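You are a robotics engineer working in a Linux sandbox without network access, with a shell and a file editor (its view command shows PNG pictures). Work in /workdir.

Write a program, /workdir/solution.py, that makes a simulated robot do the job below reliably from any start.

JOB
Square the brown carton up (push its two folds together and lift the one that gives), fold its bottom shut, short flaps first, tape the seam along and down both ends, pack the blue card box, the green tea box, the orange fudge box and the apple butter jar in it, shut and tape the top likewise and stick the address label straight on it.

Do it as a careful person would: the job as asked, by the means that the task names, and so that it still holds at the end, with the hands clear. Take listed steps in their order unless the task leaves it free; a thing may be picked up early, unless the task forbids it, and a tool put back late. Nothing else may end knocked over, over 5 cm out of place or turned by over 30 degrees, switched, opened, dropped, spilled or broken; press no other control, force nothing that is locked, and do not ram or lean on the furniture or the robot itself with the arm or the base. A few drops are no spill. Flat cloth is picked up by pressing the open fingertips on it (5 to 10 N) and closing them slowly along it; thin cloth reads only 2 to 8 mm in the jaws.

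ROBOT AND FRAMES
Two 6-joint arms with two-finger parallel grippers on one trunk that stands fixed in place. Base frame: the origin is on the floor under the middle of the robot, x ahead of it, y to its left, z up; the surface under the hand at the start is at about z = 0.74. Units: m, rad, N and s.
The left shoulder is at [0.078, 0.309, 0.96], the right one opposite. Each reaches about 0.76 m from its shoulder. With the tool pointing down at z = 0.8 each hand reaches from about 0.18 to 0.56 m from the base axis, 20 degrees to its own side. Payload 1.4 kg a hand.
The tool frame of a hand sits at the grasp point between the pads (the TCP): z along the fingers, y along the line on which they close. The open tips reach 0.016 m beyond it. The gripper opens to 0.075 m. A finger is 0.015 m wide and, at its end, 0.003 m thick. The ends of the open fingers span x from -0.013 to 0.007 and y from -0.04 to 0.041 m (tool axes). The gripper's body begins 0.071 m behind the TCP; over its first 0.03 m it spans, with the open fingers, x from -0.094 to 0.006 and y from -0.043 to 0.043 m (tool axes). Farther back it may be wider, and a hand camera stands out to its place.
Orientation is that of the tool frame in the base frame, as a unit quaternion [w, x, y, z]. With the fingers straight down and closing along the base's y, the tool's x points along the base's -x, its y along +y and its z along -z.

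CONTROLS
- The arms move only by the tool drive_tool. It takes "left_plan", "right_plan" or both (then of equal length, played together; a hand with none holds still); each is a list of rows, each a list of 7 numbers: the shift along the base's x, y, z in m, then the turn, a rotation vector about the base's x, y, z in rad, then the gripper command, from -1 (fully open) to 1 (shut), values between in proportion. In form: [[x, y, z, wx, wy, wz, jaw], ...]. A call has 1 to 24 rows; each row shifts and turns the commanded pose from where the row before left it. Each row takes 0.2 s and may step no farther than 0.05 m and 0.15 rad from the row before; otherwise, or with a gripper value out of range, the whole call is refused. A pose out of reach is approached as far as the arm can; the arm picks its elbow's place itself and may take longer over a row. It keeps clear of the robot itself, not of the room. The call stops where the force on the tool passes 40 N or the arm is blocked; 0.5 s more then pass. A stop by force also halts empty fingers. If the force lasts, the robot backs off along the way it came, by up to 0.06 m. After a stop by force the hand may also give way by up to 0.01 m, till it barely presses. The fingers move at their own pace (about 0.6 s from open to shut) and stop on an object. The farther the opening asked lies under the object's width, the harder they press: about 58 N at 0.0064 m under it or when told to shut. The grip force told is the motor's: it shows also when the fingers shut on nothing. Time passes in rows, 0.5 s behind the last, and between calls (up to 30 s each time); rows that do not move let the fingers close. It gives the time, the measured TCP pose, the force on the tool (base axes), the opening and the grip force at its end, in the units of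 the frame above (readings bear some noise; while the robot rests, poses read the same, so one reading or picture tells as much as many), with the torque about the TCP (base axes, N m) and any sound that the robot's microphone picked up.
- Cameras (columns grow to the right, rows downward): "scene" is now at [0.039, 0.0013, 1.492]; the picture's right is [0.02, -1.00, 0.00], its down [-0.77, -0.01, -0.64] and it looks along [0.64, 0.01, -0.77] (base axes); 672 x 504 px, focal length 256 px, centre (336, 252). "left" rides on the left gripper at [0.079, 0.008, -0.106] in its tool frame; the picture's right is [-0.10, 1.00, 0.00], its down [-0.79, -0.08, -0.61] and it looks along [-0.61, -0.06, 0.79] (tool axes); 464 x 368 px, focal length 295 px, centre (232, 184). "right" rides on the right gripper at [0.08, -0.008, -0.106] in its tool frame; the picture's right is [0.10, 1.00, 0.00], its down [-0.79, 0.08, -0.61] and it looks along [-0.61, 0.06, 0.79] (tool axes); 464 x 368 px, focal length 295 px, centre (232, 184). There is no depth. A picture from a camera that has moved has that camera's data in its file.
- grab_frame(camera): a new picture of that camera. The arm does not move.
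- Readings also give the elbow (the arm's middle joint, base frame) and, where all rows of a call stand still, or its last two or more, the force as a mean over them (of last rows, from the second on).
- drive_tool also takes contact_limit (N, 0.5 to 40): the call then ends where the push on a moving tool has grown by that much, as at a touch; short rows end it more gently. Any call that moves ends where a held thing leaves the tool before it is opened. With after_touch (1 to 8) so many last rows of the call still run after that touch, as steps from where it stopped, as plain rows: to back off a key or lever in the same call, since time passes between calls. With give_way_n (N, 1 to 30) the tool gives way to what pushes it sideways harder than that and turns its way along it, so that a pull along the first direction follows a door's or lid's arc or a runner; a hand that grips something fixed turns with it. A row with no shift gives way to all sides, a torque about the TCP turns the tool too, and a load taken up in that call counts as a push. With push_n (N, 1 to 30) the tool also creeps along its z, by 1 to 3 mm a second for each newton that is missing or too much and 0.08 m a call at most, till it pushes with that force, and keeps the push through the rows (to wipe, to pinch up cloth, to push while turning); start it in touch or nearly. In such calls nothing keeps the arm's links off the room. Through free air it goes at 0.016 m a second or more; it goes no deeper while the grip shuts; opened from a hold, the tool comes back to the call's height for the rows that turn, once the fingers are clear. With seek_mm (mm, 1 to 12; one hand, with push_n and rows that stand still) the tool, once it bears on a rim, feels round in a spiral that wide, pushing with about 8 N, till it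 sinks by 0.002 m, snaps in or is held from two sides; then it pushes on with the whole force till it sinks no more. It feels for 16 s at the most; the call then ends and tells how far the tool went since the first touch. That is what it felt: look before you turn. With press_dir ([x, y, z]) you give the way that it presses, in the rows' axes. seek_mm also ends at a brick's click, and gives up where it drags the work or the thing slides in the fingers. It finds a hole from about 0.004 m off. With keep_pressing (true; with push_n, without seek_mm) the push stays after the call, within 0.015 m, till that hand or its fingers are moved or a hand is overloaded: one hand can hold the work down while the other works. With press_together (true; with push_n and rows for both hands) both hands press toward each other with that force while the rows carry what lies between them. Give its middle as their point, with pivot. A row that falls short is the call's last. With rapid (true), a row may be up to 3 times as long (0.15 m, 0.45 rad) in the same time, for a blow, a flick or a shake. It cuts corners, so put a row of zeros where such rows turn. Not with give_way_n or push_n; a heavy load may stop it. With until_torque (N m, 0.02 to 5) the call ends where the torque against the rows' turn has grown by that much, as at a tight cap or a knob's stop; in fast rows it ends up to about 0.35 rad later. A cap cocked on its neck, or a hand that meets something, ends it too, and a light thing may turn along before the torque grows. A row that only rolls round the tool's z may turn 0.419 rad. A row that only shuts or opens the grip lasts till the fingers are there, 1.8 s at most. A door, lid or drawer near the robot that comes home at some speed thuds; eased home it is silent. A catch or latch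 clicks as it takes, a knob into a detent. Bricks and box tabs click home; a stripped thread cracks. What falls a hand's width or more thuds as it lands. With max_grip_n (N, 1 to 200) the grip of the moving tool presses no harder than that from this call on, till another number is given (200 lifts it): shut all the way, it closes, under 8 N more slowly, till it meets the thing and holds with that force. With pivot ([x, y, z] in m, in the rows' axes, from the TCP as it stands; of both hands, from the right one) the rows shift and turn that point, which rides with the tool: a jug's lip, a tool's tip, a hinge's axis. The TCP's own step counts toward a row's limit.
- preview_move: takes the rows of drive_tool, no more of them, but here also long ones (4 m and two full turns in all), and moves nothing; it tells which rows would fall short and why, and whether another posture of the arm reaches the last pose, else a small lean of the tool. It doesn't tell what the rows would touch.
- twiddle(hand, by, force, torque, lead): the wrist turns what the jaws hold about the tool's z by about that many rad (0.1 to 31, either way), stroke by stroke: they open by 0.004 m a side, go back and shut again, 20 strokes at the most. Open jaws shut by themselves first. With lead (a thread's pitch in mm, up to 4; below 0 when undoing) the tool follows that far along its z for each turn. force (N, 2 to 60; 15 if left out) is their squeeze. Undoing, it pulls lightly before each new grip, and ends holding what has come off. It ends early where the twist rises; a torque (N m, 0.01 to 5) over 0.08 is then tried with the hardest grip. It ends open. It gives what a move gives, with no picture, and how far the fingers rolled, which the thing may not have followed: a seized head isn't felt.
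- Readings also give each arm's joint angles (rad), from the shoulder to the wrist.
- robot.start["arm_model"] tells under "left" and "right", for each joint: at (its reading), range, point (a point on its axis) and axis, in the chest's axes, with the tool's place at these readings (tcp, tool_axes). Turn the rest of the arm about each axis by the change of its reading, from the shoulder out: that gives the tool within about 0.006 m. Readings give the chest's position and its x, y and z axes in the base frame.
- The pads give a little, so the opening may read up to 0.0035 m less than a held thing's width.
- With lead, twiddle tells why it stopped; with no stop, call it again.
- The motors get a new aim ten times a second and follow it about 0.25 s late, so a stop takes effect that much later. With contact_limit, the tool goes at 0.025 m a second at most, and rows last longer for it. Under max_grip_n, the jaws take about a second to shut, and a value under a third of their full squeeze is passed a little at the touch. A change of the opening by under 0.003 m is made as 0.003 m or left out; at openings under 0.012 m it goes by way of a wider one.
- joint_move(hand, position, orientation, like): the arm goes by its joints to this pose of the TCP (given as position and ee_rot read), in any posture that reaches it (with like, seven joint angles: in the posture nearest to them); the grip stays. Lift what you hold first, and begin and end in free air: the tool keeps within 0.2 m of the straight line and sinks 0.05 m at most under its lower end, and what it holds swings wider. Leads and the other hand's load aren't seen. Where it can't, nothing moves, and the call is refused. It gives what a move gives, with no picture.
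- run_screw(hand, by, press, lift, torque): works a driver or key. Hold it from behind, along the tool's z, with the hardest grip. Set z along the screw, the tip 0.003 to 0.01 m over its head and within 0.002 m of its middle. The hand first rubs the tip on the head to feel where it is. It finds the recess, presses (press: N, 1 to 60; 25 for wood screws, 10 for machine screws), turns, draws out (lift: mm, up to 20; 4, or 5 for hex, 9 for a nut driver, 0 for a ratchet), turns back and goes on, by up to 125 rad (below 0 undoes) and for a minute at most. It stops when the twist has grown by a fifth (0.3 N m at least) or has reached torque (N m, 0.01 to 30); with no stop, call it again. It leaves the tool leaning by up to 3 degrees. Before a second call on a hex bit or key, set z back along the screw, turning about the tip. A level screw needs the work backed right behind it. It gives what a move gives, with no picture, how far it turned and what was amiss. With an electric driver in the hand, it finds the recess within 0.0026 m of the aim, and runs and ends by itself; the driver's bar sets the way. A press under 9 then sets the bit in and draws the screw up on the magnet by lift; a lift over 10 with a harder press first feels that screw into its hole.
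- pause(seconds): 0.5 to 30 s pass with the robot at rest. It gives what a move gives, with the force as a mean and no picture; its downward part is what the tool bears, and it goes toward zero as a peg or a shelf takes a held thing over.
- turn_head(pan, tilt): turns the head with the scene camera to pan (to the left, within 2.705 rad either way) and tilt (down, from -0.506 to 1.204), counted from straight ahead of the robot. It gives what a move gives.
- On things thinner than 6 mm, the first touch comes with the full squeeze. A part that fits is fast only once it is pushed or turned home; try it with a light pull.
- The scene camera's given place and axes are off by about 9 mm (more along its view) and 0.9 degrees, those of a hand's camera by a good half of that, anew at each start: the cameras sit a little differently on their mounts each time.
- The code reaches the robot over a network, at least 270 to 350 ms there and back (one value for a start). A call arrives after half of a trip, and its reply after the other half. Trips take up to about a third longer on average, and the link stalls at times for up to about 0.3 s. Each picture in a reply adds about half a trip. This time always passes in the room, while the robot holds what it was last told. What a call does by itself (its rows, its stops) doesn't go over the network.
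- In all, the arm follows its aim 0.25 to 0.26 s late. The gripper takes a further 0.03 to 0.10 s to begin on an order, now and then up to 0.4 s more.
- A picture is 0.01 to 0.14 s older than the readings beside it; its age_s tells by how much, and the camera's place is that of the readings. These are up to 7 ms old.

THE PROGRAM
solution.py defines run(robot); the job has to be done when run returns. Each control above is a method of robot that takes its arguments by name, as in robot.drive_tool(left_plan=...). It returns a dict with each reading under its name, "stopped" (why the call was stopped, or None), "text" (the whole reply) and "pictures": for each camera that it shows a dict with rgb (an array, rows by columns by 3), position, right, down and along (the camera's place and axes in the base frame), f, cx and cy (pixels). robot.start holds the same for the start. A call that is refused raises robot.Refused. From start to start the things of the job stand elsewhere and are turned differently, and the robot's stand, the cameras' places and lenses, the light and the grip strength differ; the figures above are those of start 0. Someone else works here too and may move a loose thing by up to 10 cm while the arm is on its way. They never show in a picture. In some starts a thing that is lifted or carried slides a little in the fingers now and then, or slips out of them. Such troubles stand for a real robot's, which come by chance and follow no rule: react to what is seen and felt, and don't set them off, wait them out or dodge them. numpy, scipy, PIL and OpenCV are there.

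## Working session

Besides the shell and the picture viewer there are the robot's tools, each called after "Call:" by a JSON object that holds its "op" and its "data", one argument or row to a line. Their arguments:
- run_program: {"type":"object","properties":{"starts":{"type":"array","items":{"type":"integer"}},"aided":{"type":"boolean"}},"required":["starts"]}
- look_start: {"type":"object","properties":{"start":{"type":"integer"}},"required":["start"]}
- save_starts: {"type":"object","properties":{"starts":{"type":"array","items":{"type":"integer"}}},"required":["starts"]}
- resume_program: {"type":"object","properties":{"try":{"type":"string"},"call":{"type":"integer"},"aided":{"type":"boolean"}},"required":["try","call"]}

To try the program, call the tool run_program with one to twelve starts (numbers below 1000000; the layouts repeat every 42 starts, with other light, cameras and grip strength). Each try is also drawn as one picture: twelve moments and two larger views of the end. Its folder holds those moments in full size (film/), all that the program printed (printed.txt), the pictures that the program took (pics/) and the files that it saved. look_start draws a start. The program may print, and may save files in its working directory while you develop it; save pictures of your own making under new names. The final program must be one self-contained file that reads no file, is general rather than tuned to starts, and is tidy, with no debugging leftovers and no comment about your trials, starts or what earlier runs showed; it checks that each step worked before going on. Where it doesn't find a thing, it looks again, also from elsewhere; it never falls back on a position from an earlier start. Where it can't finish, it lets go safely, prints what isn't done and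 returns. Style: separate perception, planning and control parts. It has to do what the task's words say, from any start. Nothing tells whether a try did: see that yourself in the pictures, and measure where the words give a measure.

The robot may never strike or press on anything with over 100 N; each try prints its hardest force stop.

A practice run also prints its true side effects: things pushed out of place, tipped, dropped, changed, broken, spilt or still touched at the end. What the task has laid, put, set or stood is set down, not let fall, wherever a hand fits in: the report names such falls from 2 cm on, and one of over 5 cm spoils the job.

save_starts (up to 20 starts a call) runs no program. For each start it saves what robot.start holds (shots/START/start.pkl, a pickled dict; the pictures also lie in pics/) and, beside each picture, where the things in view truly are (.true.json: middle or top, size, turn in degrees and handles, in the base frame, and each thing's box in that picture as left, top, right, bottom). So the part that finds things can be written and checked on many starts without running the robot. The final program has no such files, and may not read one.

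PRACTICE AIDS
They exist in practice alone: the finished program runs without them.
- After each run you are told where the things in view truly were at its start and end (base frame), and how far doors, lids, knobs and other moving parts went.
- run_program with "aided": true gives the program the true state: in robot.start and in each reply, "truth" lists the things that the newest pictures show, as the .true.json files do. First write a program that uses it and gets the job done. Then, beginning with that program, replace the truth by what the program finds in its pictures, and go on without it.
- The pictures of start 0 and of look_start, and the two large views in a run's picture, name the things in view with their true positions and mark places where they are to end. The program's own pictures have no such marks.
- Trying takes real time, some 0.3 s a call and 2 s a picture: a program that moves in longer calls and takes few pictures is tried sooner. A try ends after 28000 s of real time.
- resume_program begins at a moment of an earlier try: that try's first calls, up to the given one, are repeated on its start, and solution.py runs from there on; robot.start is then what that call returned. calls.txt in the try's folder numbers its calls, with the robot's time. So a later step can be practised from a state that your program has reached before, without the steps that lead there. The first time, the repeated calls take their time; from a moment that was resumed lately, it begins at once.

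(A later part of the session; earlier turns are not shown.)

```bash
cd /workdir
cat > dev.py <<'E'
import numpy as np
from scipy.spatial.transform import Rotation as Rot
def q2R(q): return Rot.from_quat([q[1],q[2],q[3],q[0]]).as_matrix()
def logr(R): return Rot.from_matrix(R).as_rotvec()
def rotv(v): return Rot.from_rotvec(v).as_matrix()
DOWN=np.diag([-1.,1,-1])
E
cat > solution.py <<'E'
import numpy as np
from scipy.spatial.transform import Rotation as Rot
def q2R(q): return Rot.from_quat([q[1],q[2],q[3],q[0]]).as_matrix()
def logr(R): return Rot.from_matrix(R).as_rotvec()
def rotv(v): return Rot.from_rotvec(v).as_matrix()
DOWN=np.diag([-1.,1,-1])
def run(robot):
    st={'r':robot.start}
    def go(h,p,R,jaw=-1):
        r=st['r']; p0=np.array(r[h+'_position']); R0=q2R(r[h+'_ee_rot'])
        d=np.array(p)-p0; w=logr(R@R0.T)
        n=int(max(np.linalg.norm(d)/0.04,np.linalg.norm(w)/0.13))+1
        r=robot.drive_tool(**{h+'_plan':[[*map(float,d/n),*map(float,w/n),jaw]]*n})
        st['r']=r; print(r['text']); print(list(r['pictures']))
    go('left',[0.2,0.5,0.98],DOWN)
    go('right',[0.15,-0.55,0.98],rotv([0,0,-1.0])@DOWN)
    r=robot.grab_frame(camera='scene')
    print(r['text'])
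    print([m for m in dir(robot) if not m.startswith('_')])
    go('right',[0.33,-0.48,0.93],rotv([0,0,0])@DOWN)
    robot.grab_frame(camera='right')
    go('right',[0.45,-0.22,1.0],rotv([0,-0.5,0])@DOWN)
    robot.grab_frame(camera='right')
    go('right',[0.53,-0.3,0.93],rotv([0,-0.7,0])@DOWN)
    robot.grab_frame(camera='right')
    go('right',[0.53,-0.14,0.93],rotv([0,-0.7,0])@DOWN)
    robot.grab_frame(camera='right')
    go('right',[0.53,-0.14,0.85],rotv([0,-0.7,0])@DOWN)
    robot.grab_frame(camera='right')
    go('right',[0.53,-0.3,0.85],rotv([0,-0.7,0])@DOWN)
    robot.grab_frame(camera='right')
    go('left',[0.42,0.14,0.87],rotv([0,0,0])@DOWN)
    robot.grab_frame(camera='left')
E
```

```text
(no output)
```

Call:
{"op": "run_program", "data": {
  "starts": [11]
}}

```text
start 11: the program ran to its end; ended at 23 s after 17 calls; force stops 0; side effects: none; picture: runs/005_start11/film.png
truly, at the start (base frame, m): blue card box middle [0.27, 0.08, 0.75], turned 3.0 degrees; brown carton inside top [0.325, -0.12, 0.823], turned -90.0 degrees; green tea box middle [0.304, 0.257, 0.759], turned 120.0 degrees; orange fudge box middle [0.46, 0.26, 0.755], turned 13.0 degrees; apple butter jar middle [0.487, 0.031, 0.764], turned 107.0 degrees; address label middle [0.515, 0.14, 0.815], turned -90.0 degrees; brown carton left bottom flap middle [0.283, -0.09, 0.748], turned to 0.0 degrees (shut 90.0, open 0.0); brown carton front bottom flap middle [0.279, -0.12, 0.742], turned to 0.0 degrees (shut 90.0, open 0.0); brown carton left wall middle [0.37, -0.09, 0.748], turned to 2.0 degrees (shut 90.0, open 0.0); brown carton left top flap middle [0.457, -0.09, 0.748], turned to 0.0 degrees (shut 90.0, open 0.0); brown carton back bottom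 flap middle [0.279, -0.28, 0.751], turned to 0.0 degrees (shut 90.0, open 0.0); brown carton front top flap middle [0.461, -0.12, 0.742], turned to 0.0 degrees (shut 90.0, open 0.0); brown carton back wall middle [0.37, -0.28, 0.751], turned to 178.0 degrees (shut 90.0, open 0.0); brown carton back top flap middle [0.461, -0.28, 0.751], turned to 0.0 degrees (shut 90.0, open 0.0); label feeder middle [0.541, 0.14, 0.777], turned -90.0 degrees; leaflet middle [0.709, -0.22, 0.873], turned -90.0 degrees
truly, at the end (base frame, m): brown carton middle [0.37, -0.12, 0.742], turned -90.0 degrees; blue card box middle [0.27, 0.08, 0.75], turned 3.0 degrees; brown carton inside top [0.325, -0.12, 0.823], turned -90.0 degrees; green tea box middle [0.304, 0.257, 0.759], turned 120.0 degrees; orange fudge box middle [0.46, 0.26, 0.755], turned 13.0 degrees; apple butter jar middle [0.487, 0.031, 0.764], turned 107.0 degrees; address label middle [0.515, 0.14, 0.815], turned -90.0 degrees; brown carton back top flap middle [0.461, -0.28, 0.751], turned to 0.0 degrees (shut 90.0, open 0.0); label feeder middle [0.541, 0.14, 0.777], turned -90.0 degrees; brown carton back wall middle [0.37, -0.28, 0.751], turned to 178.0 degrees (shut 90.0, open 0.0); leaflet middle [0.709, -0.22, 0.873], turned -90.0 degrees; brown carton front top flap middle [0.461, -0.12, 0.742], turned to 0.0 degrees (shut 90.0, open 0.0); brown carton left top flap middle [0.457, -0.09, 0.748], turned to 0.0 degrees (shut 90.0, open 0.0); brown carton left wall middle [0.37, -0.09, 0.748], turned to 2.0 degrees (shut 90.0, open 0.0); brown carton back bottom flap middle [0.279, -0.28, 0.751], turned to 0.0 degrees (shut 90.0, open 0.0); red tape gun middle [0.384, -0.536, 0.769], turned 10.0 degrees
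truly, parts that move: brown carton left bottom flap turns from 90 (shut) to 0 (open) degrees: 0 at the start, 0 to 0 on the way, 0 at the end; brown carton front bottom flap turns from 90 (shut) to 0 (open) degrees: 0 at the start, 0 to 0 on the way, 0 at the end; brown carton left wall turns from 90 (shut) to 0 (open) degrees: 2 at the start, 2 to 2 on the way, 2 at the end; brown carton left top flap turns from 90 (shut) to 0 (open) degrees: 0 at the start, 0 to 0 on the way, 0 at the end; brown carton back bottom flap turns from 90 (shut) to 0 (open) degrees: 0 at the start, 0 to 0 on the way, 0 at the end; brown carton front top flap turns from 90 (shut) to 0 (open) degrees: 0 at the start, 0 to 0 on the way, 0 at the end; brown carton back wall turns from 90 (shut) to 0 (open) degrees: 178 at the start, 178 to 178 on the way, 178 at the end; brown carton back top flap turns from 90 (shut) to 0 (open) degrees: 0 at the start, 0 to 0 on the way, 0 at the end
.0], [0.0, 0.0, 1.0]]
head pan, tilt: [-0.113, 0.998]
[]
time: 16.6
left_position: [0.2, 0.5018, 0.9793]
left_ee_rot: [-0.001, -0.003, 1.0, 0.004]
left_force: [0.8, -0.2, 0.7]
left_wrist_torque: [0.04, 0.02, 0.01]
left_finger_gap: 0.075
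left_finger_force: 0.1
left_joint angles: [-0.829, 0.0, 0.0, 1.827, 1.309, 1.576, -0.824]
left_elbow: [0.0741, 0.3151, 1.224]
right_position: [0.5327, -0.1403, 0.8515]
right_ee_rot: [0.343, 0.001, 0.939, 0.001]
right_force: [2.1, 1.4, 2.2]
right_wrist_torque: [0.01, 0.05, -0.06]
right_finger_gap: 0.075
right_finger_force: 0.1
right_joint angles: [0.38, 0.564, 0.0, 1.733, 0.18, 1.812, 0.298]
right_elbow: [0.21, -0.2401, 1.183]
right joints allow a turn about the tool's z of: [1.745, -2.443]
chest position: [0.0, -0.0001, 0.96]
chest axes: [[1.0, 0.0, 0.0], [0.0, 1.0, 0.0], [0.0, 0.0, 1.0]]
head pan, tilt: [-0.113, 0.998]
[]
time: 18.7
left_position: [0.2, 0.5018, 0.9793]
left_ee_rot: [-0.001, -0.003, 1.0, 0.004]
left_force: [0.9, 0.7, 0.7]
left_wrist_torque: [0.01, 0.0, 0.02]
left_finger_gap: 0.075
left_finger_force: 0.0
left_joint angles: [-0.829, 0.0, 0.0, 1.827, 1.309, 1.576, -0.824]
left_elbow: [0.0741, 0.3151, 1.224]
right_position: [0.5273, -0.3014, 0.8452]
right_ee_rot: [0.338, 0.001, 0.941, -0.001]
right_force: [4.0, -0.3, -0.9]
right_wrist_torque: [-0.02, 0.04, -0.09]
right_finger_gap: 0.075
right_finger_force: 0.1
right_joint angles: [-0.002, 0.461, 0.0, 1.929, 0.063, 1.573, 0.0]
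right_elbow: [0.197, -0.3001, 1.196]
right joints allow a turn about the tool's z of: [2.094, -2.094]
chest position: [0.0, -0.0001, 0.96]
chest axes: [[1.0, 0.0, 0.0], [0.0, 1.0, 0.0], [0.0, 0.0, 1.0]]
head pan, tilt: [-0.113, 0.998]
[]
time: 22.2
left_position: [0.4195, 0.1363, 0.8736]
left_ee_rot: [-0.001, 0.005, 1.0, -0.009]
left_force: [-6.2, 3.1, -0.4]
left_wrist_torque: [-0.09, -0.04, -0.03]
left_finger_gap: 0.075
left_finger_force: 0.0
left_joint angles: [0.38, 0.686, 0.0, 1.326, 1.124, 1.555, 0.37]
left_elbow: [0.234, 0.2301, 1.1639]
right_position: [0.527, -0.3024, 0.8445]
right_ee_rot: [0.337, 0.002, 0.941, -0.001]
right_force: [1.5, -0.2, -0.5]
right_wrist_torque: [0.0, 0.02, -0.02]
right_finger_gap: 0.075
right_finger_force: 0.1
right_joint angles: [-0.005, 0.461, 0.0, 1.93, 0.063, 1.573, 0.0]
right_elbow: [0.197, -0.301, 1.1962]
left joints allow a turn about the tool's z of: [2.443, -1.745]
chest position: [0.0, -0.0001, 0.96]
chest axes: [[1.0, 0.0, 0.0], [0.0, 1.0, 0.0], [0.0, 0.0, 1.0]]
head pan, tilt: [-0.113, 0.998]
[]
```

```bash
cd /workdir; ls runs/005_start11 runs/005_start11/pics runs/005_start11/film | tr '\n' ' '; cat runs/005_start11/calls.txt | cut -c1-150 | head -5; cat > mont.py <<'E'
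import sys,cv2,numpy as np
# mont.py out cols scale files...
o=sys.argv[1]; c=int(sys.argv[2]); s=float(sys.argv[3]); fs=sys.argv[4:]
ims=[]
for f in fs:
    im=cv2.imread(f); im=cv2.resize(im,None,fx=s,fy=s,interpolation=cv2.INTER_AREA if s<1 else cv2.INTER_CUBIC)
    cv2.putText(im,f.split('/')[-1][:-4],(3,14),0,0.45,(0,255,255),1); ims.append(im)
H=max(i.shape[0] for i in ims);W=max(i.shape[1] for i in ims)
ims=[cv2.copyMakeBorder(i,0,H-i.shape[0],0,W-i.shape[1],0) for i in ims]
while len(ims)%c: ims.append(np.zeros_like(ims[0]))
cv2.imwrite(o,np.vstack([np.hstack(ims[i:i+c]) for i in range(0,len(ims),c)]))
E
```

```text
runs/005_start11: calls.txt film film.png pics printed.txt solution.py  runs/005_start11/film: 00_0s.png 01_0s.png 02_5s.png 03_5s.png 04_11s.png 05_11s.png 06_17s.png 07_17s.png 08_22s.png 09_22s.png 10_23s.png 11_23s.png  runs/005_start11/pics: 000_left.json 000_left.png 000_right.json 000_right.png 000_scene.json 000_scene.png 003_scene.json 003_scene.png 005_right.json 005_right.png 008_right.json 008_right.png 010_right.json 010_right.png 012_right.json 012_right.png 015_right.json 015_right.png 017_right.json 017_right.png 020_left.json 020_left.png 1 1.5 s drive_tool
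2 4.7 s drive_tool
3 5.1 s grab_frame
4 7.7 s drive_tool
5 8.0 s grab_frame
```

View /workdir/runs/005_start11/film.png

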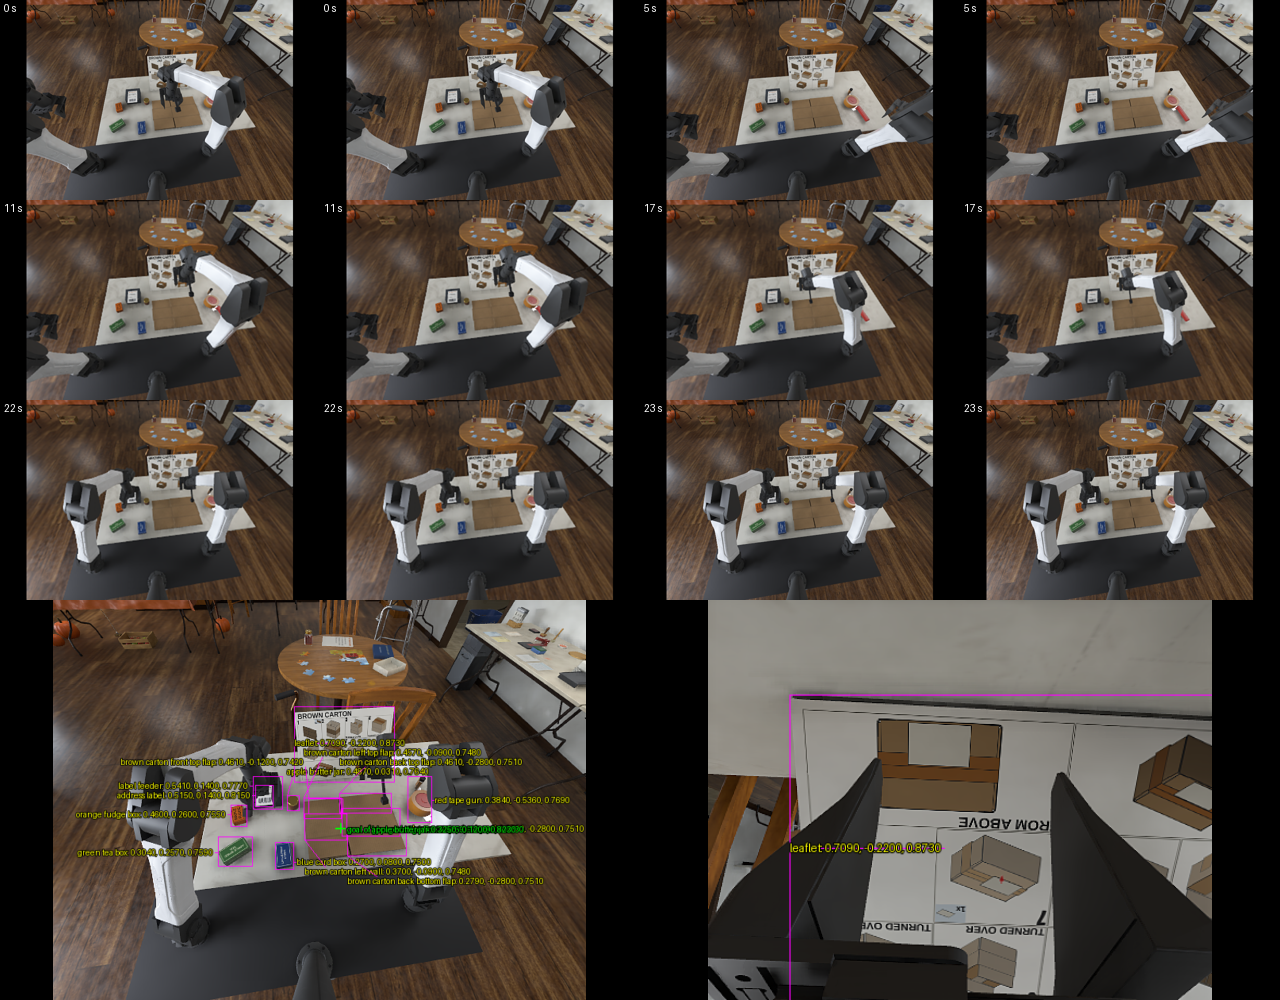

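```bash
cd /workdir; P=runs/005_start11/pics; python3 - <<'E'
import cv2,numpy as np
P='runs/005_start11/pics/'
ims=[cv2.imread(P+f'{n:03d}_right.png')[::-1,::-1] for n in (8,12,10,15)]
im=np.vstack([np.hstack(ims[:2]),np.hstack(ims[2:])])
cv2.imwrite('v/a.png',cv2.resize(im,None,fx=1.5,fy=1.5,interpolation=cv2.INTER_CUBIC))
E
python3 crop.py $P/003_scene.png v/b.png 170 120 560 370 3.2
```

```text
(no output)
```

View /workdir/v/a.png

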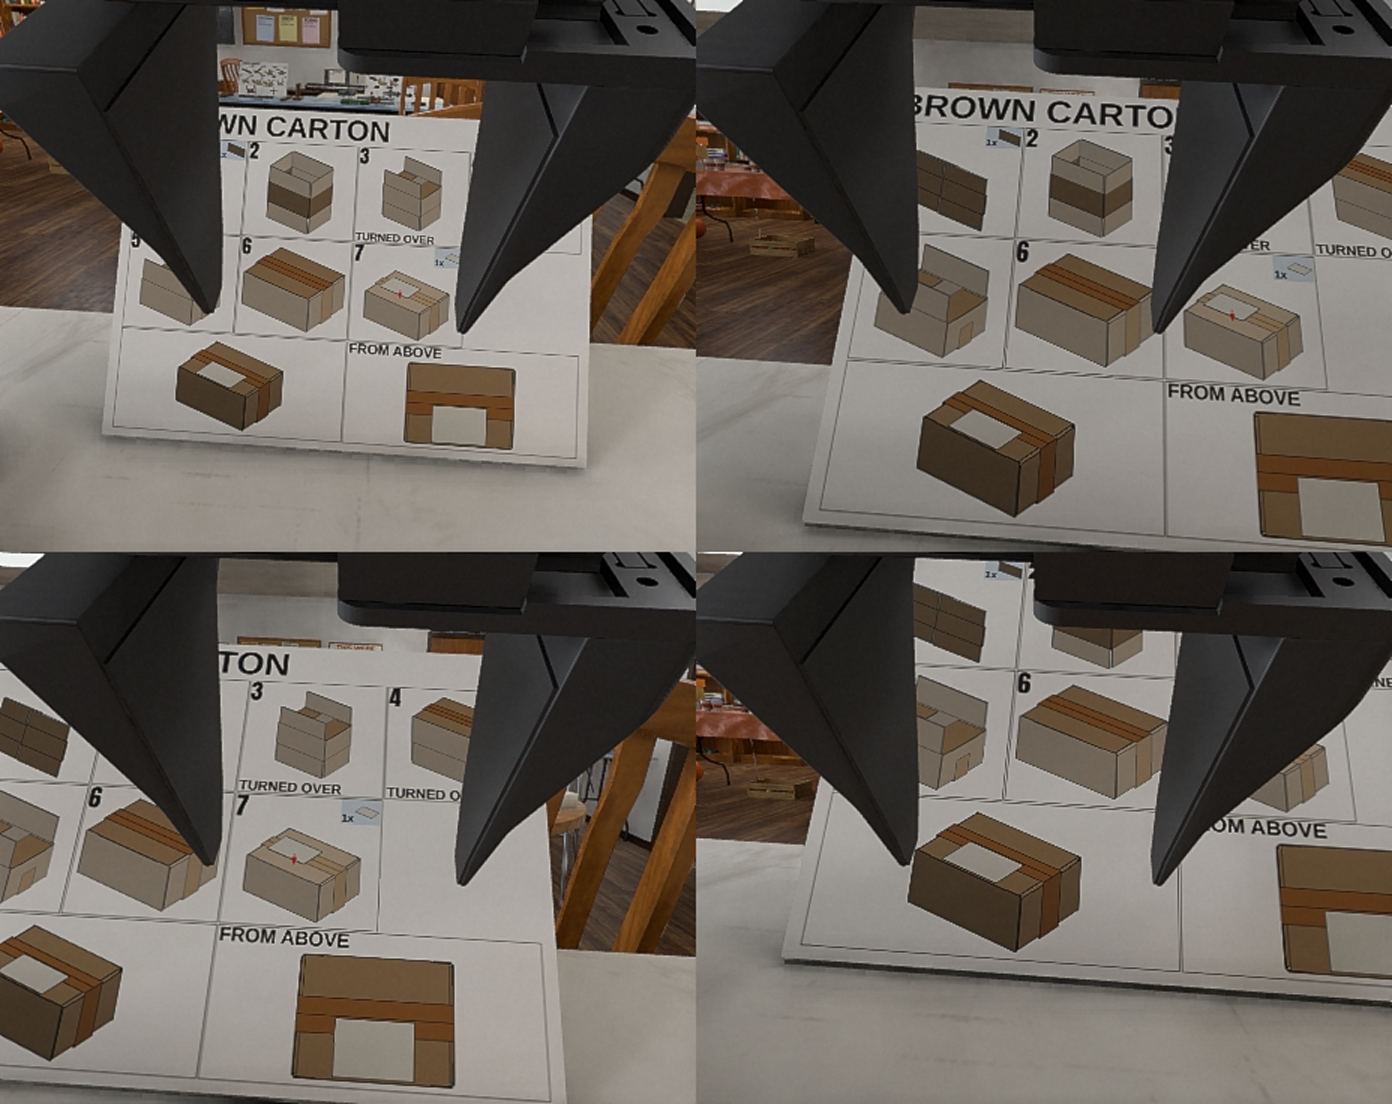

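View /workdir/v/b.png

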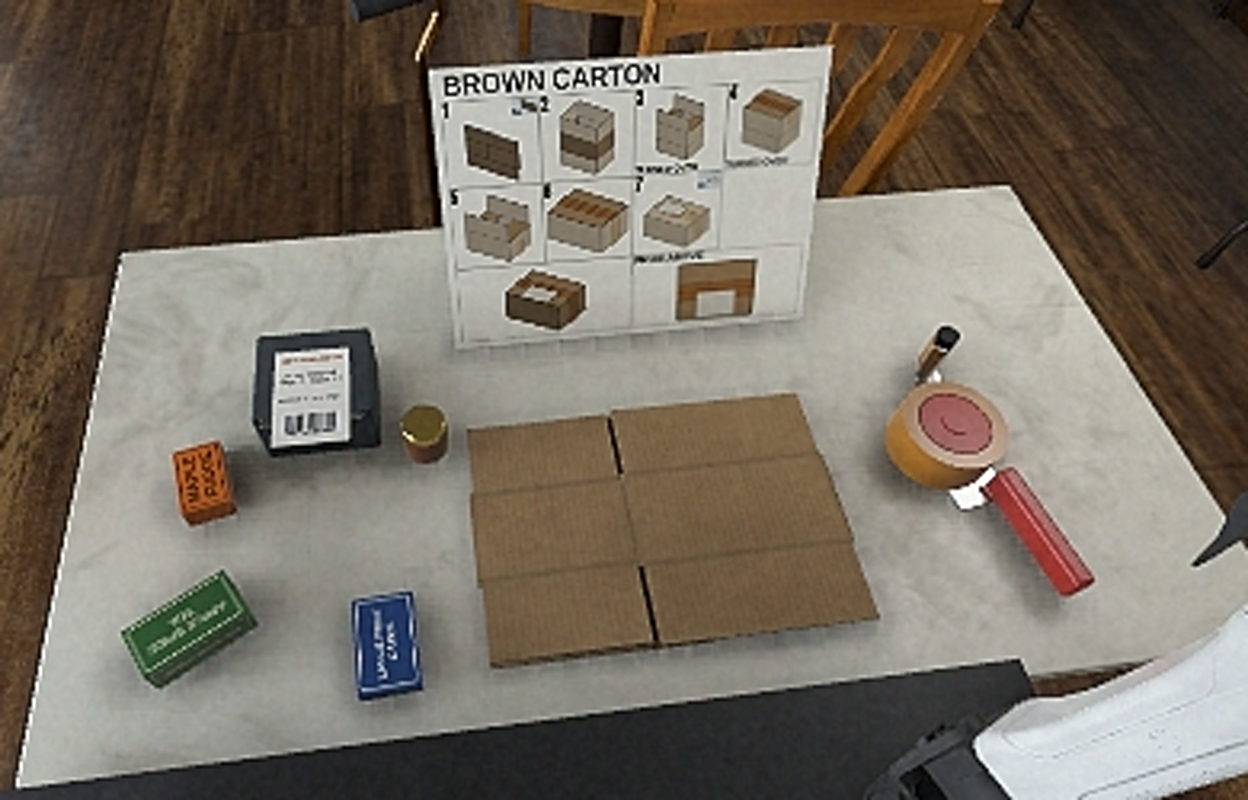

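```bash
cd /workdir; python3 - <<'E'
import cv2,numpy as np
P='runs/005_start11/pics/'
ims=[cv2.imread(P+f'{n}.png')[::-1,::-1] for n in ('005_right','020_left')]
im=np.hstack(ims)
cv2.imwrite('v/a.png',cv2.resize(im,None,fx=1.5,fy=1.5,interpolation=cv2.INTER_CUBIC))
E
```

```text
(no output)
```

View /workdir/v/a.png

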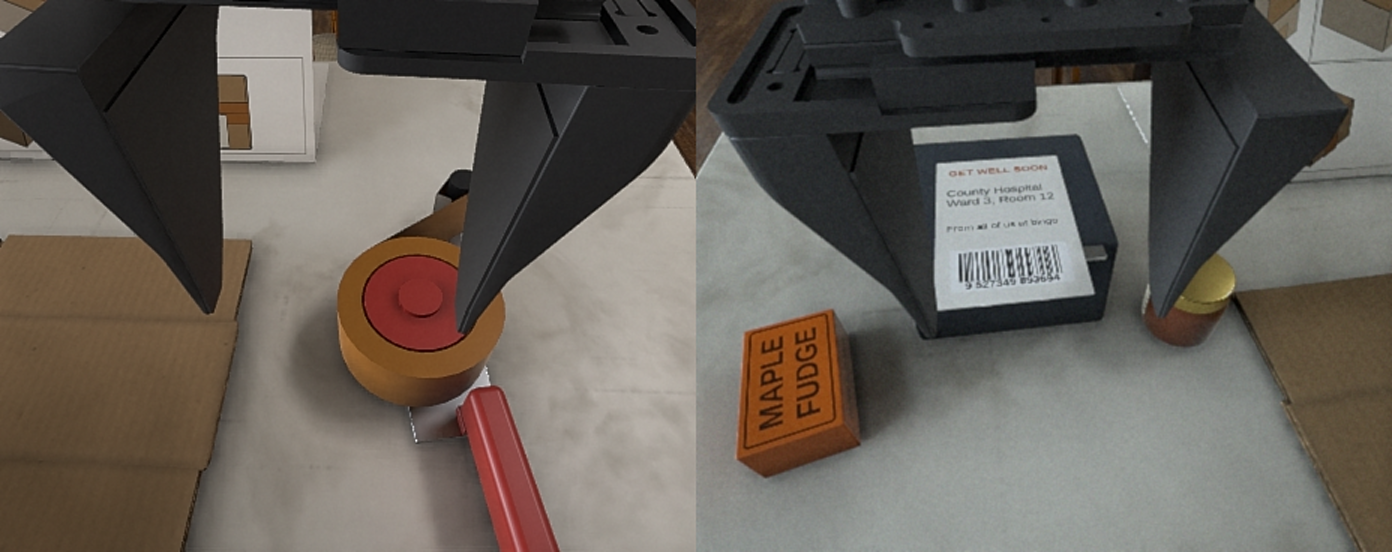

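```bash
cd /workdir
cat > lib.py <<'E'
import numpy as np, pickle, cv2
from scipy.spatial.transform import Rotation as Rot
np.set_printoptions(precision=4,suppress=True,linewidth=200)
J=[0,1,3,4,5,6]
def rotv(v):
    v=np.asarray(v,float); a=np.linalg.norm(v)
    if a<1e-12: return np.eye(3)
    k=v/a; K=np.array([[0,-k[2],k[1]],[k[2],0,-k[0]],[-k[1],k[0],0]])
    return np.eye(3)+np.sin(a)*K+(1-np.cos(a))*K@K
def logr(R): return Rot.from_matrix(R).as_rotvec()
def q2R(q): return Rot.from_quat([q[1],q[2],q[3],q[0]]).as_matrix()
def R2q(R):
    q=Rot.from_matrix(R).as_quat(); return [float(q[3]),float(q[0]),float(q[1]),float(q[2])]
def Rx(d): return rotv([np.radians(d),0,0])
def Ry(d): return rotv([0,np.radians(d),0])
def Rz(d): return rotv([0,0,np.radians(d)])
DOWN=np.diag([-1.,1,-1])
def V(*a): return np.array(a,float)
class Arm:
    def __init__(s,side):
        y=0.3*side
        s.at=V(0,0,np.pi/2,0,np.pi/2,0)
        s.rng=np.array([[-2.58309,3.01942],[-1.53589,2.05949],[0.03491,3.05433],[-1.53589,1.53589],[0.03491,3.10669],[-2.05949,2.05949]])
        s.pt=np.array([[.06,y,.919],[.08,y,.96],[.08,y,1.224],[.325,y,1.284],[.399,y,1.3236],[.4343,y,1.284]])
        s.ax=np.array([[0,0,-side],[0,1,0],[0,1,0],[0,1,0],[0,0,side],[-side,0,0]],float)
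        s.tcp=V(.5653,y,1.2401); s.R=np.array([[0,0,1.],[0,1,0],[-1,0,0]])
    def fk(s,q,full=False):
        R=np.eye(3); t=np.zeros(3); P=[];A=[]
        for i in range(6):
            p=R@s.pt[i]+t; a=R@s.ax[i]; P.append(p);A.append(a)
            Q=rotv(a*(q[i]-s.at[i])); R=Q@R; t=Q@(t-p)+p
        p=R@s.tcp+t
        return (p,R@s.R,np.array(P),np.array(A)) if full else (p,R@s.R)
    def ik(s,p,R,q0,it=60):
        q=np.array(q0,float)
        for _ in range(it):
            pp,RR,P,A=s.fk(q,True)
            e=np.r_[p-pp,0.3*logr(R@RR.T)]
            if np.linalg.norm(e)<1e-4: break
            Jm=np.vstack([np.cross(A,pp-P).T,0.3*A.T])
            dq=Jm.T@np.linalg.solve(Jm@Jm.T+1e-4*np.eye(6),e)
            dq*=min(1,0.4/np.abs(dq).max())
            q=np.clip(q+dq,s.rng[:,0],s.rng[:,1])
        return q,np.linalg.norm(e)
ARM={'left':Arm(1),'right':Arm(-1)}
L,Rr='left','right'
class Bot:
    def __init__(s,robot):
        s.robot=robot; s.r=robot.start; s.log=[]; s.truth={}
        s.jaw={h:(-1 if s.r[h+'_finger_gap']>0.07 else 1) for h in ARM}
        s.note(s.r)
    def note(s,r):
        s.r=r
        for t in r.get('truth') or []: s.truth[t['name']]=t
        return r
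    def p(s,h): return np.array(s.r[h+'_position'])
    def R(s,h): return q2R(s.r[h+'_ee_rot'])
    def q(s,h): return np.array(s.r[h+'_joint angles'])[J]
    def F(s,h): return np.array(s.r[h+'_force'])
    def gap(s,h): return s.r[h+'_finger_gap']
    def rows(s,paths,**kw):
        """paths: hand -> list of (p,R,jaw)"""
        n=max(len(v) for v in paths.values())
        for i in range(0,n,24):
            a={}
            for h,path in paths.items():
                p,R=(s.p(h),s.R(h)) if i==0 else path[i-1][:2]
                if i>0: p,R=s.p(h),s.R(h)
                rows=[]
                for pp,RR,j in path[i:i+24]:
                    d=pp-p; w=logr(RR@R.T)
                    k=min(1,0.0499/max(1e-9,np.linalg.norm(d)),0.149/max(1e-9,np.linalg.norm(w)))
                    d*=k;w*=k
                    rows.append([*map(float,d),*map(float,w),float(j)]); p,R=p+d,rotv(w)@R; s.jaw[h]=j
                a[h+'_plan']=rows
            r=s.note(s.robot.drive_tool(**a,**kw))
            if r['stopped']: print('  STOP',r['stopped']); break
        return r
    def path(s,h,pts,step=0.04,astep=0.12,n=None):
        p,R=s.p(h),s.R(h); out=[]; jaw=s.jaw[h]
        for w in pts:
            p1=p if w[0] is None else np.array(w[0],float); R1=R if w[1] is None else w[1]
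            if len(w)>2 and w[2] is not None: jaw=w[2]
            d=p1-p; a=logr(R1@R.T)
            m=n or int(max(np.linalg.norm(d)/step,np.linalg.norm(a)/astep))+1
            out+=[(p+d*k/m,rotv(a*k/m)@R,jaw) for k in range(1,m+1)]
            p,R=p1,R1
        return out
    def go(s,h,p=None,R=None,jaw=None,step=0.04,astep=0.12,quiet=False,**kw):
        path=s.path(h,[(p,R,jaw)],step,astep)
        r=s.rows({h:path},**kw)
        if not quiet: s.show(h,path[-1])
        return r
    def go2(s,l,r,step=0.04,astep=0.12,**kw):
        n=max(len(s.path(L,[l],step,astep)),len(s.path(Rr,[r],step,astep)))
        a,b=s.path(L,[l],n=n),s.path(Rr,[r],n=n)
        r=s.rows({L:a,Rr:b},**kw); s.show(L,a[-1]); s.show(Rr,b[-1]); return r
    def show(s,h,t=None):
        e='' if t is None else 'err %s %.1fdeg'%(np.round((s.p(h)-t[0])*1000).astype(int),np.degrees(np.linalg.norm(logr(s.R(h)@t[1].T))))
        print('%.0fs'%s.r['time'],h[0],np.round(s.p(h),3),e,'F',s.F(h),'gap',s.gap(h))
    def grip(s,h,jaw,**kw):
        s.jaw[h]=jaw
        return s.note(s.robot.drive_tool(**{h+'_plan':[[0,0,0,0,0,0,jaw]]},**kw))
    def pic(s,c,save=True):
        r=s.note(s.robot.grab_frame(camera=c))
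        s.log.append(r); pickle.dump(s.log,open('log.pkl','wb'))
        return r['pictures'][c]
    def tr(s):
        o=[]
        for n,t in s.truth.items():
            if 'now' in t: o.append('%s=%d'%(''.join(w[0] for w in n.split()[2:]),t['now']))
        c=s.truth.get('brown carton',{})
        print('   T',' '.join(sorted(o)),c.get('centre'),c.get('yaw'),c.get('tilt'))
E
cat > mk.sh <<'E'
#!/bin/bash
cd /workdir; cat lib.py "$@" > solution.py; python3 -m py_compile solution.py
E
chmod +x mk.sh
python3 - <<'E'
from lib import *
import kin
A=kin.load(3)
for h in A:
    for q in ([.3,.2,1.5,1,1.2,.4],[-.5,.8,1.,-.3,2.2,-1.4]):
        p,R=A[h].fk(q);p2,R2=ARM[h].fk(q);print(p-p2,logr(R@R2.T))
q0=[0,.3,1.6,1.2,1.57,0]
for p,R in [([.36,-.42,.86],Rz(-90)@Ry(20)@DOWN),([.40,-.50,.88],Rz(-90)@Ry(35)@DOWN),([.47,-.50,.84],Rz(-90)@Ry(35)@DOWN),([.5,-.45,.79],Rz(-90)@Ry(-20)@DOWN),([.5,-.61,.79],Rz(70)@Ry(-20)@DOWN),([.49,-.55,.83],Rz(-20)@Ry(15)@DOWN),([.38,-.45,.78],Rz(-90)@Ry(-30)@DOWN)]:
    print(ARM['right'].ik(V(*p),R,q0))
E
```

```text
[-0.0001  0.0001 -0.0001] [ 0.0001 -0.0001 -0.0001]
[-0.0001  0.0001 -0.0002] [0.0001 0.0001 0.    ]
[-0.0001  0.0001 -0.0001] [ 0.0001 -0.0001  0.0001]
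[-0.0001  0.0001 -0.    ] [ 0.     -0.      0.0001]
(array([-0.6287,  0.5573,  1.7068,  1.0883,  1.2905,  0.9122]), np.float64(3.6785575474432956e-06))
(array([-0.7725,  1.1146,  0.7574,  1.5359,  1.1474,  0.6992]), np.float64(0.06949831176488828))
(array([-0.6799,  1.4993,  0.13  ,  1.5359,  1.1065,  0.7999]), np.float64(0.07816641083723838))
(array([-0.2964,  0.8579,  1.3511,  0.8266,  1.904 ,  1.2566]), np.float64(7.310849345465603e-06))
(array([-0.6412,  1.3313,  0.4349,  1.4201,  1.2372, -1.8789]), np.float64(0.04601625605068716))
(array([-0.5005,  1.4445,  0.1453,  1.5359,  1.6104, -0.1489]), np.float64(0.07863250002806041))
(array([-0.3167,  0.4812,  2.0977,  0.3848,  2.0659,  1.209 ]), np.float64(1.1256364083069912e-06))
```

```bash
cd /workdir; cat > e.py <<'E'
def run(robot):
    b=Bot(robot)
    b.go(Rr,[.4,-.45,.93],Rz(-60)@DOWN)
    b.go(Rr,[.49,-.53,.83],Rz(-90)@DOWN); b.pic(Rr)
    b.go(Rr,[.40,-.54,.83],Rz(-90)@Ry(10)@DOWN); b.pic(Rr)
    b.go(Rr,[.30,-.56,.83],Rz(-90)@Ry(10)@DOWN); b.pic(Rr)
    b.go(Rr,[.5,-.45,.83],Rz(-90)@Ry(-25)@DOWN)
    b.go(Rr,[.5,-.46,.765],Rz(-90)@Ry(-40)@DOWN); b.pic(Rr)
    b.go(Rr,[.5,-.45,.86],Rz(-90)@Ry(-25)@DOWN)
    b.go(Rr,[.49,-.53,.84],Rz(-20)@DOWN); b.pic(Rr)
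    b.go(Rr,[.46,-.55,.84],Rz(60)@Ry(-5)@DOWN); b.pic(Rr)
    b.go(Rr,[.46,-.56,.82],Rz(60)@Ry(-25)@DOWN); b.pic(Rr)
    b.go(Rr,[.40,-.50,.90],Rz(-30)@DOWN)
    b.go(Rr,[.50,-.50,.84],Rz(-130)@DOWN); b.pic(Rr)
    for i in range(3): b.grip(Rr,-1); b.show(Rr)
    print(b.r['text']); print(b.truth.get('red tape gun'))
E
./mk.sh e.py
```

```text
(no output)
```

Call:
{"op": "run_program", "data": {
  "starts": [11],
  "aided": true
}}

```text
start 11: the program crashed; ended at 5 s after 3 calls; force stops 0; side effects: none; picture: runs/006_start11/film.png
truly, at the start (base frame, m): blue card box middle [0.27, 0.08, 0.75], turned 3.0 degrees; brown carton inside top [0.325, -0.12, 0.823], turned -90.0 degrees; green tea box middle [0.304, 0.257, 0.759], turned 120.0 degrees; orange fudge box middle [0.46, 0.26, 0.755], turned 13.0 degrees; apple butter jar middle [0.487, 0.031, 0.764], turned 107.0 degrees; address label middle [0.515, 0.14, 0.815], turned -90.0 degrees; brown carton left bottom flap middle [0.283, -0.09, 0.748], turned to 0.0 degrees (shut 90.0, open 0.0); brown carton front bottom flap middle [0.279, -0.12, 0.742], turned to 0.0 degrees (shut 90.0, open 0.0); brown carton left wall middle [0.37, -0.09, 0.748], turned to 2.0 degrees (shut 90.0, open 0.0); brown carton left top flap middle [0.457, -0.09, 0.748], turned to 0.0 degrees (shut 90.0, open 0.0); brown carton back bottom flap middle [0.279, -0.28, 0.751], turned to 0.0 degrees (shut 90.0, open 0.0); brown carton front top flap middle [0.461, -0.12, 0.742], turned to 0.0 degrees (shut 90.0, open 0.0); brown carton back wall middle [0.37, -0.28, 0.751], turned to 178.0 degrees (shut 90.0, open 0.0); brown carton back top flap middle [0.461, -0.28, 0.751], turned to 0.0 degrees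 (shut 90.0, open 0.0); label feeder middle [0.541, 0.14, 0.777], turned -90.0 degrees; leaflet middle [0.709, -0.22, 0.873], turned -90.0 degrees
truly, at the end (base frame, m): blue card box middle [0.27, 0.08, 0.75], turned 3.0 degrees; brown carton inside top [0.325, -0.12, 0.823], turned -90.0 degrees; green tea box middle [0.304, 0.257, 0.759], turned 120.0 degrees; orange fudge box middle [0.46, 0.26, 0.755], turned 13.0 degrees; apple butter jar middle [0.487, 0.031, 0.764], turned 107.0 degrees; address label middle [0.515, 0.14, 0.815], turned -90.0 degrees; red tape gun middle [0.384, -0.536, 0.769], turned 10.0 degrees; brown carton back top flap middle [0.461, -0.28, 0.751], turned to 0.0 degrees (shut 90.0, open 0.0); brown carton back wall middle [0.37, -0.28, 0.751], turned to 178.0 degrees (shut 90.0, open 0.0); brown carton back bottom flap middle [0.279, -0.28, 0.751], turned to 0.0 degrees (shut 90.0, open 0.0); leaflet middle [0.709, -0.22, 0.873], turned -90.0 degrees; brown carton front top flap middle [0.461, -0.12, 0.742], turned to 0.0 degrees (shut 90.0, open 0.0); brown carton left top flap middle [0.457, -0.09, 0.748], turned to 0.0 degrees (shut 90.0, open 0.0)
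truly, parts that move: brown carton left bottom flap turns from 90 (shut) to 0 (open) degrees: 0 at the start, 0 to 0 on the way, 0 at the end; brown carton front bottom flap turns from 90 (shut) to 0 (open) degrees: 0 at the start, 0 to 0 on the way, 0 at the end; brown carton left wall turns from 90 (shut) to 0 (open) degrees: 2 at the start, 2 to 2 on the way, 2 at the end; brown carton left top flap turns from 90 (shut) to 0 (open) degrees: 0 at the start, 0 to 0 on the way, 0 at the end; brown carton back bottom flap turns from 90 (shut) to 0 (open) degrees: 0 at the start, 0 to 0 on the way, 0 at the end; brown carton front top flap turns from 90 (shut) to 0 (open) degrees: 0 at the start, 0 to 0 on the way, 0 at the end; brown carton back wall turns from 90 (shut) to 0 (open) degrees: 178 at the start, 178 to 178 on the way, 178 at the end; brown carton back top flap turns from 90 (shut) to 0 (open) degrees: 0 at the start, 0 to 0 on the way, 0 at the end
3s r [ 0.398 -0.45   0.929] err [-2  0 -1] 0.4deg F [-6.7  4.5 -2. ] gap 0.075
4s r [ 0.491 -0.529  0.829] err [ 1  1 -1] 0.6deg F [-8.2  5.6 -0.9] gap 0.075
Traceback (most recent call last):
  File "solution.py", line 118, in run
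    b.go(Rr,[.40,-.54,.83],Rz(-90)@Ry(10)@DOWN); b.pic(Rr)
    ~~~~^^^^^^^^^^^^^^^^^^^^^^^^^^^^^^^^^^^^^^^
  File "solution.py", line 90, in go
    path=s.path(h,[(p,R,jaw)],step,astep)
  File "solution.py", line 80, in path
    p,R=s.p(h),s.R(h); out=[]; jaw=s.jaw[h]
        ~~~^^^
  File "solution.py", line 56, in p
    def p(s,h): return np.array(s.r[h+'_position'])
                                ~~~^^^^^^^^^^^^^^^
KeyError: 'right_position'
```

```bash
cd /workdir; python3 - <<'E'
s=open('lib.py').read()
s=s.replace("""        s.r=r
        for t in""","""        s.r={**s.r,**r}
        for t in""").replace("s.log.append(r);","s.log.append(s.r);")
open('lib.py','w').write(s)
E
./mk.sh e.py; ls runs/006_start11; python3 -c "
import pickle,glob
r=pickle.load(open(glob.glob('runs/006_start11/**/log.pkl',recursive=True)[0],'rb'))[0]
print(r.keys(), r['text'])"
```

```text
calls.txt
film
film.png
log.pkl
pics
printed.txt
solution.py
dict_keys(['stopped', 'text', 'taken', 'truth', 'pictures']) taken
```

Call:
{"op": "run_program", "data": {
  "starts": [11],
  "aided": true
}}

```text
start 11: the program ran to its end; ended at 35 s after 23 calls; force stops 0; side effects: none; picture: runs/007_start11/film.png
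truly, at the start (base frame, m): blue card box middle [0.27, 0.08, 0.75], turned 3.0 degrees; brown carton inside top [0.325, -0.12, 0.823], turned -90.0 degrees; green tea box middle [0.304, 0.257, 0.759], turned 120.0 degrees; orange fudge box middle [0.46, 0.26, 0.755], turned 13.0 degrees; apple butter jar middle [0.487, 0.031, 0.764], turned 107.0 degrees; address label middle [0.515, 0.14, 0.815], turned -90.0 degrees; brown carton left bottom flap middle [0.283, -0.09, 0.748], turned to 0.0 degrees (shut 90.0, open 0.0); brown carton front bottom flap middle [0.279, -0.12, 0.742], turned to 0.0 degrees (shut 90.0, open 0.0); brown carton left wall middle [0.37, -0.09, 0.748], turned to 2.0 degrees (shut 90.0, open 0.0); brown carton left top flap middle [0.457, -0.09, 0.748], turned to 0.0 degrees (shut 90.0, open 0.0); brown carton back bottom flap middle [0.279, -0.28, 0.751], turned to 0.0 degrees (shut 90.0, open 0.0); brown carton front top flap middle [0.461, -0.12, 0.742], turned to 0.0 degrees (shut 90.0, open 0.0); brown carton back wall middle [0.37, -0.28, 0.751], turned to 178.0 degrees (shut 90.0, open 0.0); brown carton back top flap middle [0.461, -0.28, 0.751], turned to 0.0 degrees (shut 90.0, open 0.0); label feeder middle [0.541, 0.14, 0.777], turned -90.0 degrees; leaflet middle [0.709, -0.22, 0.873], turned -90.0 degrees
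truly, at the end (base frame, m): blue card box middle [0.27, 0.08, 0.75], turned 3.0 degrees; brown carton inside top [0.325, -0.12, 0.823], turned -90.0 degrees; green tea box middle [0.304, 0.257, 0.759], turned 120.0 degrees; orange fudge box middle [0.46, 0.26, 0.755], turned 13.0 degrees; apple butter jar middle [0.487, 0.031, 0.764], turned 107.0 degrees; address label middle [0.515, 0.14, 0.815], turned -90.0 degrees; red tape gun middle [0.384, -0.536, 0.769], turned 10.0 degrees; brown carton right top flap middle [0.457, -0.31, 0.745], turned to -0.0 degrees (shut 90.0, open 0.0); brown carton back top flap middle [0.461, -0.28, 0.751], turned to 0.0 degrees (shut 90.0, open 0.0); brown carton right wall middle [0.37, -0.31, 0.745], turned to 2.0 degrees (shut 90.0, open 0.0); brown carton back wall middle [0.37, -0.28, 0.751], turned to 178.0 degrees (shut 90.0, open 0.0); brown carton back bottom flap middle [0.279, -0.28, 0.751], turned to 0.0 degrees (shut 90.0, open 0.0); leaflet middle [0.709, -0.22, 0.873], turned -90.0 degrees; brown carton front top flap middle [0.461, -0.12, 0.742], turned to 0.0 degrees (shut 90.0, open 0.0); brown carton left top flap middle [0.457, -0.09, 0.748], turned to 0.0 degrees (shut 90.0, open 0.0); brown carton left wall middle [0.37, -0.09, 0.748], turned to 2.0 degrees (shut 90.0, open 0.0)
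truly, parts that move: brown carton left bottom flap turns from 90 (shut) to 0 (open) degrees: 0 at the start, 0 to 0 on the way, 0 at the end; brown carton front bottom flap turns from 90 (shut) to 0 (open) degrees: 0 at the start, 0 to 0 on the way, 0 at the end; brown carton left wall turns from 90 (shut) to 0 (open) degrees: 2 at the start, 2 to 2 on the way, 2 at the end; brown carton left top flap turns from 90 (shut) to 0 (open) degrees: 0 at the start, 0 to 0 on the way, 0 at the end; brown carton back bottom flap turns from 90 (shut) to 0 (open) degrees: 0 at the start, 0 to 0 on the way, 0 at the end; brown carton front top flap turns from 90 (shut) to 0 (open) degrees: 0 at the start, 0 to 0 on the way, 0 at the end; brown carton back wall turns from 90 (shut) to 0 (open) degrees: 178 at the start, 178 to 178 on the way, 178 at the end; brown carton back top flap turns from 90 (shut) to 0 (open) degrees: 0 at the start, 0 to 0 on the way, 0 at the end
3s r [ 0.399 -0.449  0.93 ] err [-1  1 -1] 0.4deg F [-6.7  3.3 -2.1] gap 0.075
4s r [ 0.491 -0.531  0.831] err [ 1 -1  1] 0.4deg F [-8.9  6.2 -0.4] gap 0.075
6s r [ 0.401 -0.542  0.831] err [ 1 -2  1] 0.4deg F [ 2.9 -2.9 -0.1] gap 0.075
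8s r [ 0.299 -0.557  0.828] err [-1  3 -2] 0.4deg F [ 2.8 -3.1 -0.5] gap 0.075
11s r [ 0.5   -0.449  0.833] err [0 1 3] 0.5deg F [-7.3  0.9  0.5] gap 0.075
12s r [ 0.501 -0.46   0.766] err [1 0 1] 0.4deg F [-1.7 -0.3  2.1] gap 0.075
14s r [ 0.499 -0.449  0.854] err [-1  1 -6] 0.6deg F [-0.4 -0.6 -2.5] gap 0.075
17s r [ 0.497 -0.528  0.846] err [7 2 6] 7.1deg F [-0.8  0.3 -0.4] gap 0.075
21s r [ 0.452 -0.548  0.836] err [-8  2 -4] 2.1deg F [ 8.1 -3.9 -0.5] gap 0.075
24s r [ 0.461 -0.559  0.825] err [1 1 5] 0.6deg F [-5.3  5.  -0.1] gap 0.075
28s r [ 0.398 -0.501  0.895] err [-2 -1 -5] 0.4deg F [-6.2  3.9 -0.3] gap 0.075
32s r [ 0.501 -0.501  0.846] err [ 1 -1  7] 0.4deg F [ 3.4 -2.8  0.4] gap 0.075
33s r [ 0.501 -0.501  0.846]  F [ 0.6 -0.5  0.1] gap 0.075
34s r [ 0.501 -0.501  0.846]  F [ 0.3 -0.9  0.2] gap 0.075
35s r [ 0.501 -0.501  0.846]  F [ 0.4 -0.3  1.5] gap 0.075
time: 35.2
left_position: [0.3236, 0.5272, 0.9573]
left_ee_rot: [-0.001, -0.001, 1.0, 0.007]
left_force: [-0.9, -0.1, 0.0]
left_mean force: [0.24, 0.22, 0.02]
left_wrist_torque: [-0.03, 0.01, 0.01]
left_finger_gap: 0.075
left_finger_force: 0.0
left_joint angles: [-0.63, 0.424, 0.0, 1.4, 1.312, 1.583, -0.628]
left_elbow: [0.164, 0.3758, 1.2011]
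right_position: [0.5007, -0.501, 0.8462]
right_ee_rot: [0.002, 0.907, 0.421, -0.001]
right_force: [0.4, -0.3, 1.5]
right_mean force: [0.38, -0.55, 0.51]
right_wrist_torque: [0.03, -0.01, 0.0]
right_finger_gap: 0.075
right_finger_force: 0.0
right_joint angles: [-0.517, 0.887, 0.0, 1.086, 1.168, 1.576, 1.756]
right_elbow: [0.255, -0.411, 1.1269]
right joints allow a turn about the tool's z of: [0.175, -1.222]
chest position: [0.0, -0.0001, 0.96]
chest axes: [[1.0, 0.0, 0.0], [0.0, 1.0, 0.0], [0.0, 0.0, 1.0]]
head pan, tilt: [-0.113, 0.998]
{'name': 'red tape gun', 'centre': [0.384, -0.536, 0.769], 'size': [0.307, 0.125, 0.058], 'yaw': 10.0, 'tilt': 0, 'foot_top_z': [0.74, 0.798], 'handles': [[0.295, -0.569, 0.769]]}
```

```bash
cd /workdir; cat > hm.py <<'E'
import sys,cv2,numpy as np,glob
# hm.py rundir_prefix cols scale [indices...]: montage of the program's pics (hand pics turned 180)
d=sorted(glob.glob('runs/%s_*'%sys.argv[1]))[-1]; c=int(sys.argv[2]); s=float(sys.argv[3])
fs=[f for f in sorted(glob.glob(d+'/pics/*.png')) if '/000_' not in f]
if len(sys.argv)>4:
    a=sys.argv[4:]
    fs=[fs[int(i)] for i in a] if a[0] not in('scene','left','right') else [f for f in fs if a[0] in f][slice(*[int(x) for x in a[1:]]) if len(a)>1 else slice(None)]
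ims=[]
for f in fs:
    im=cv2.imread(f)
    im=im[90:458,130:594] if 'scene' in f else im[::-1,::-1]
    im=cv2.resize(im,None,fx=s,fy=s,interpolation=cv2.INTER_AREA if s<1 else cv2.INTER_CUBIC)
    cv2.putText(im,f.split('/')[-1][:-4],(3,14),0,0.45,(0,255,255),1); ims.append(im)
while len(ims)%c: ims.append(np.zeros_like(ims[0]))
cv2.imwrite('v/a.png',np.vstack([np.hstack(ims[i:i+c]) for i in range(0,len(ims),c)]))
E
python3 hm.py 007 3 1.0
```

```text
(no output)
```

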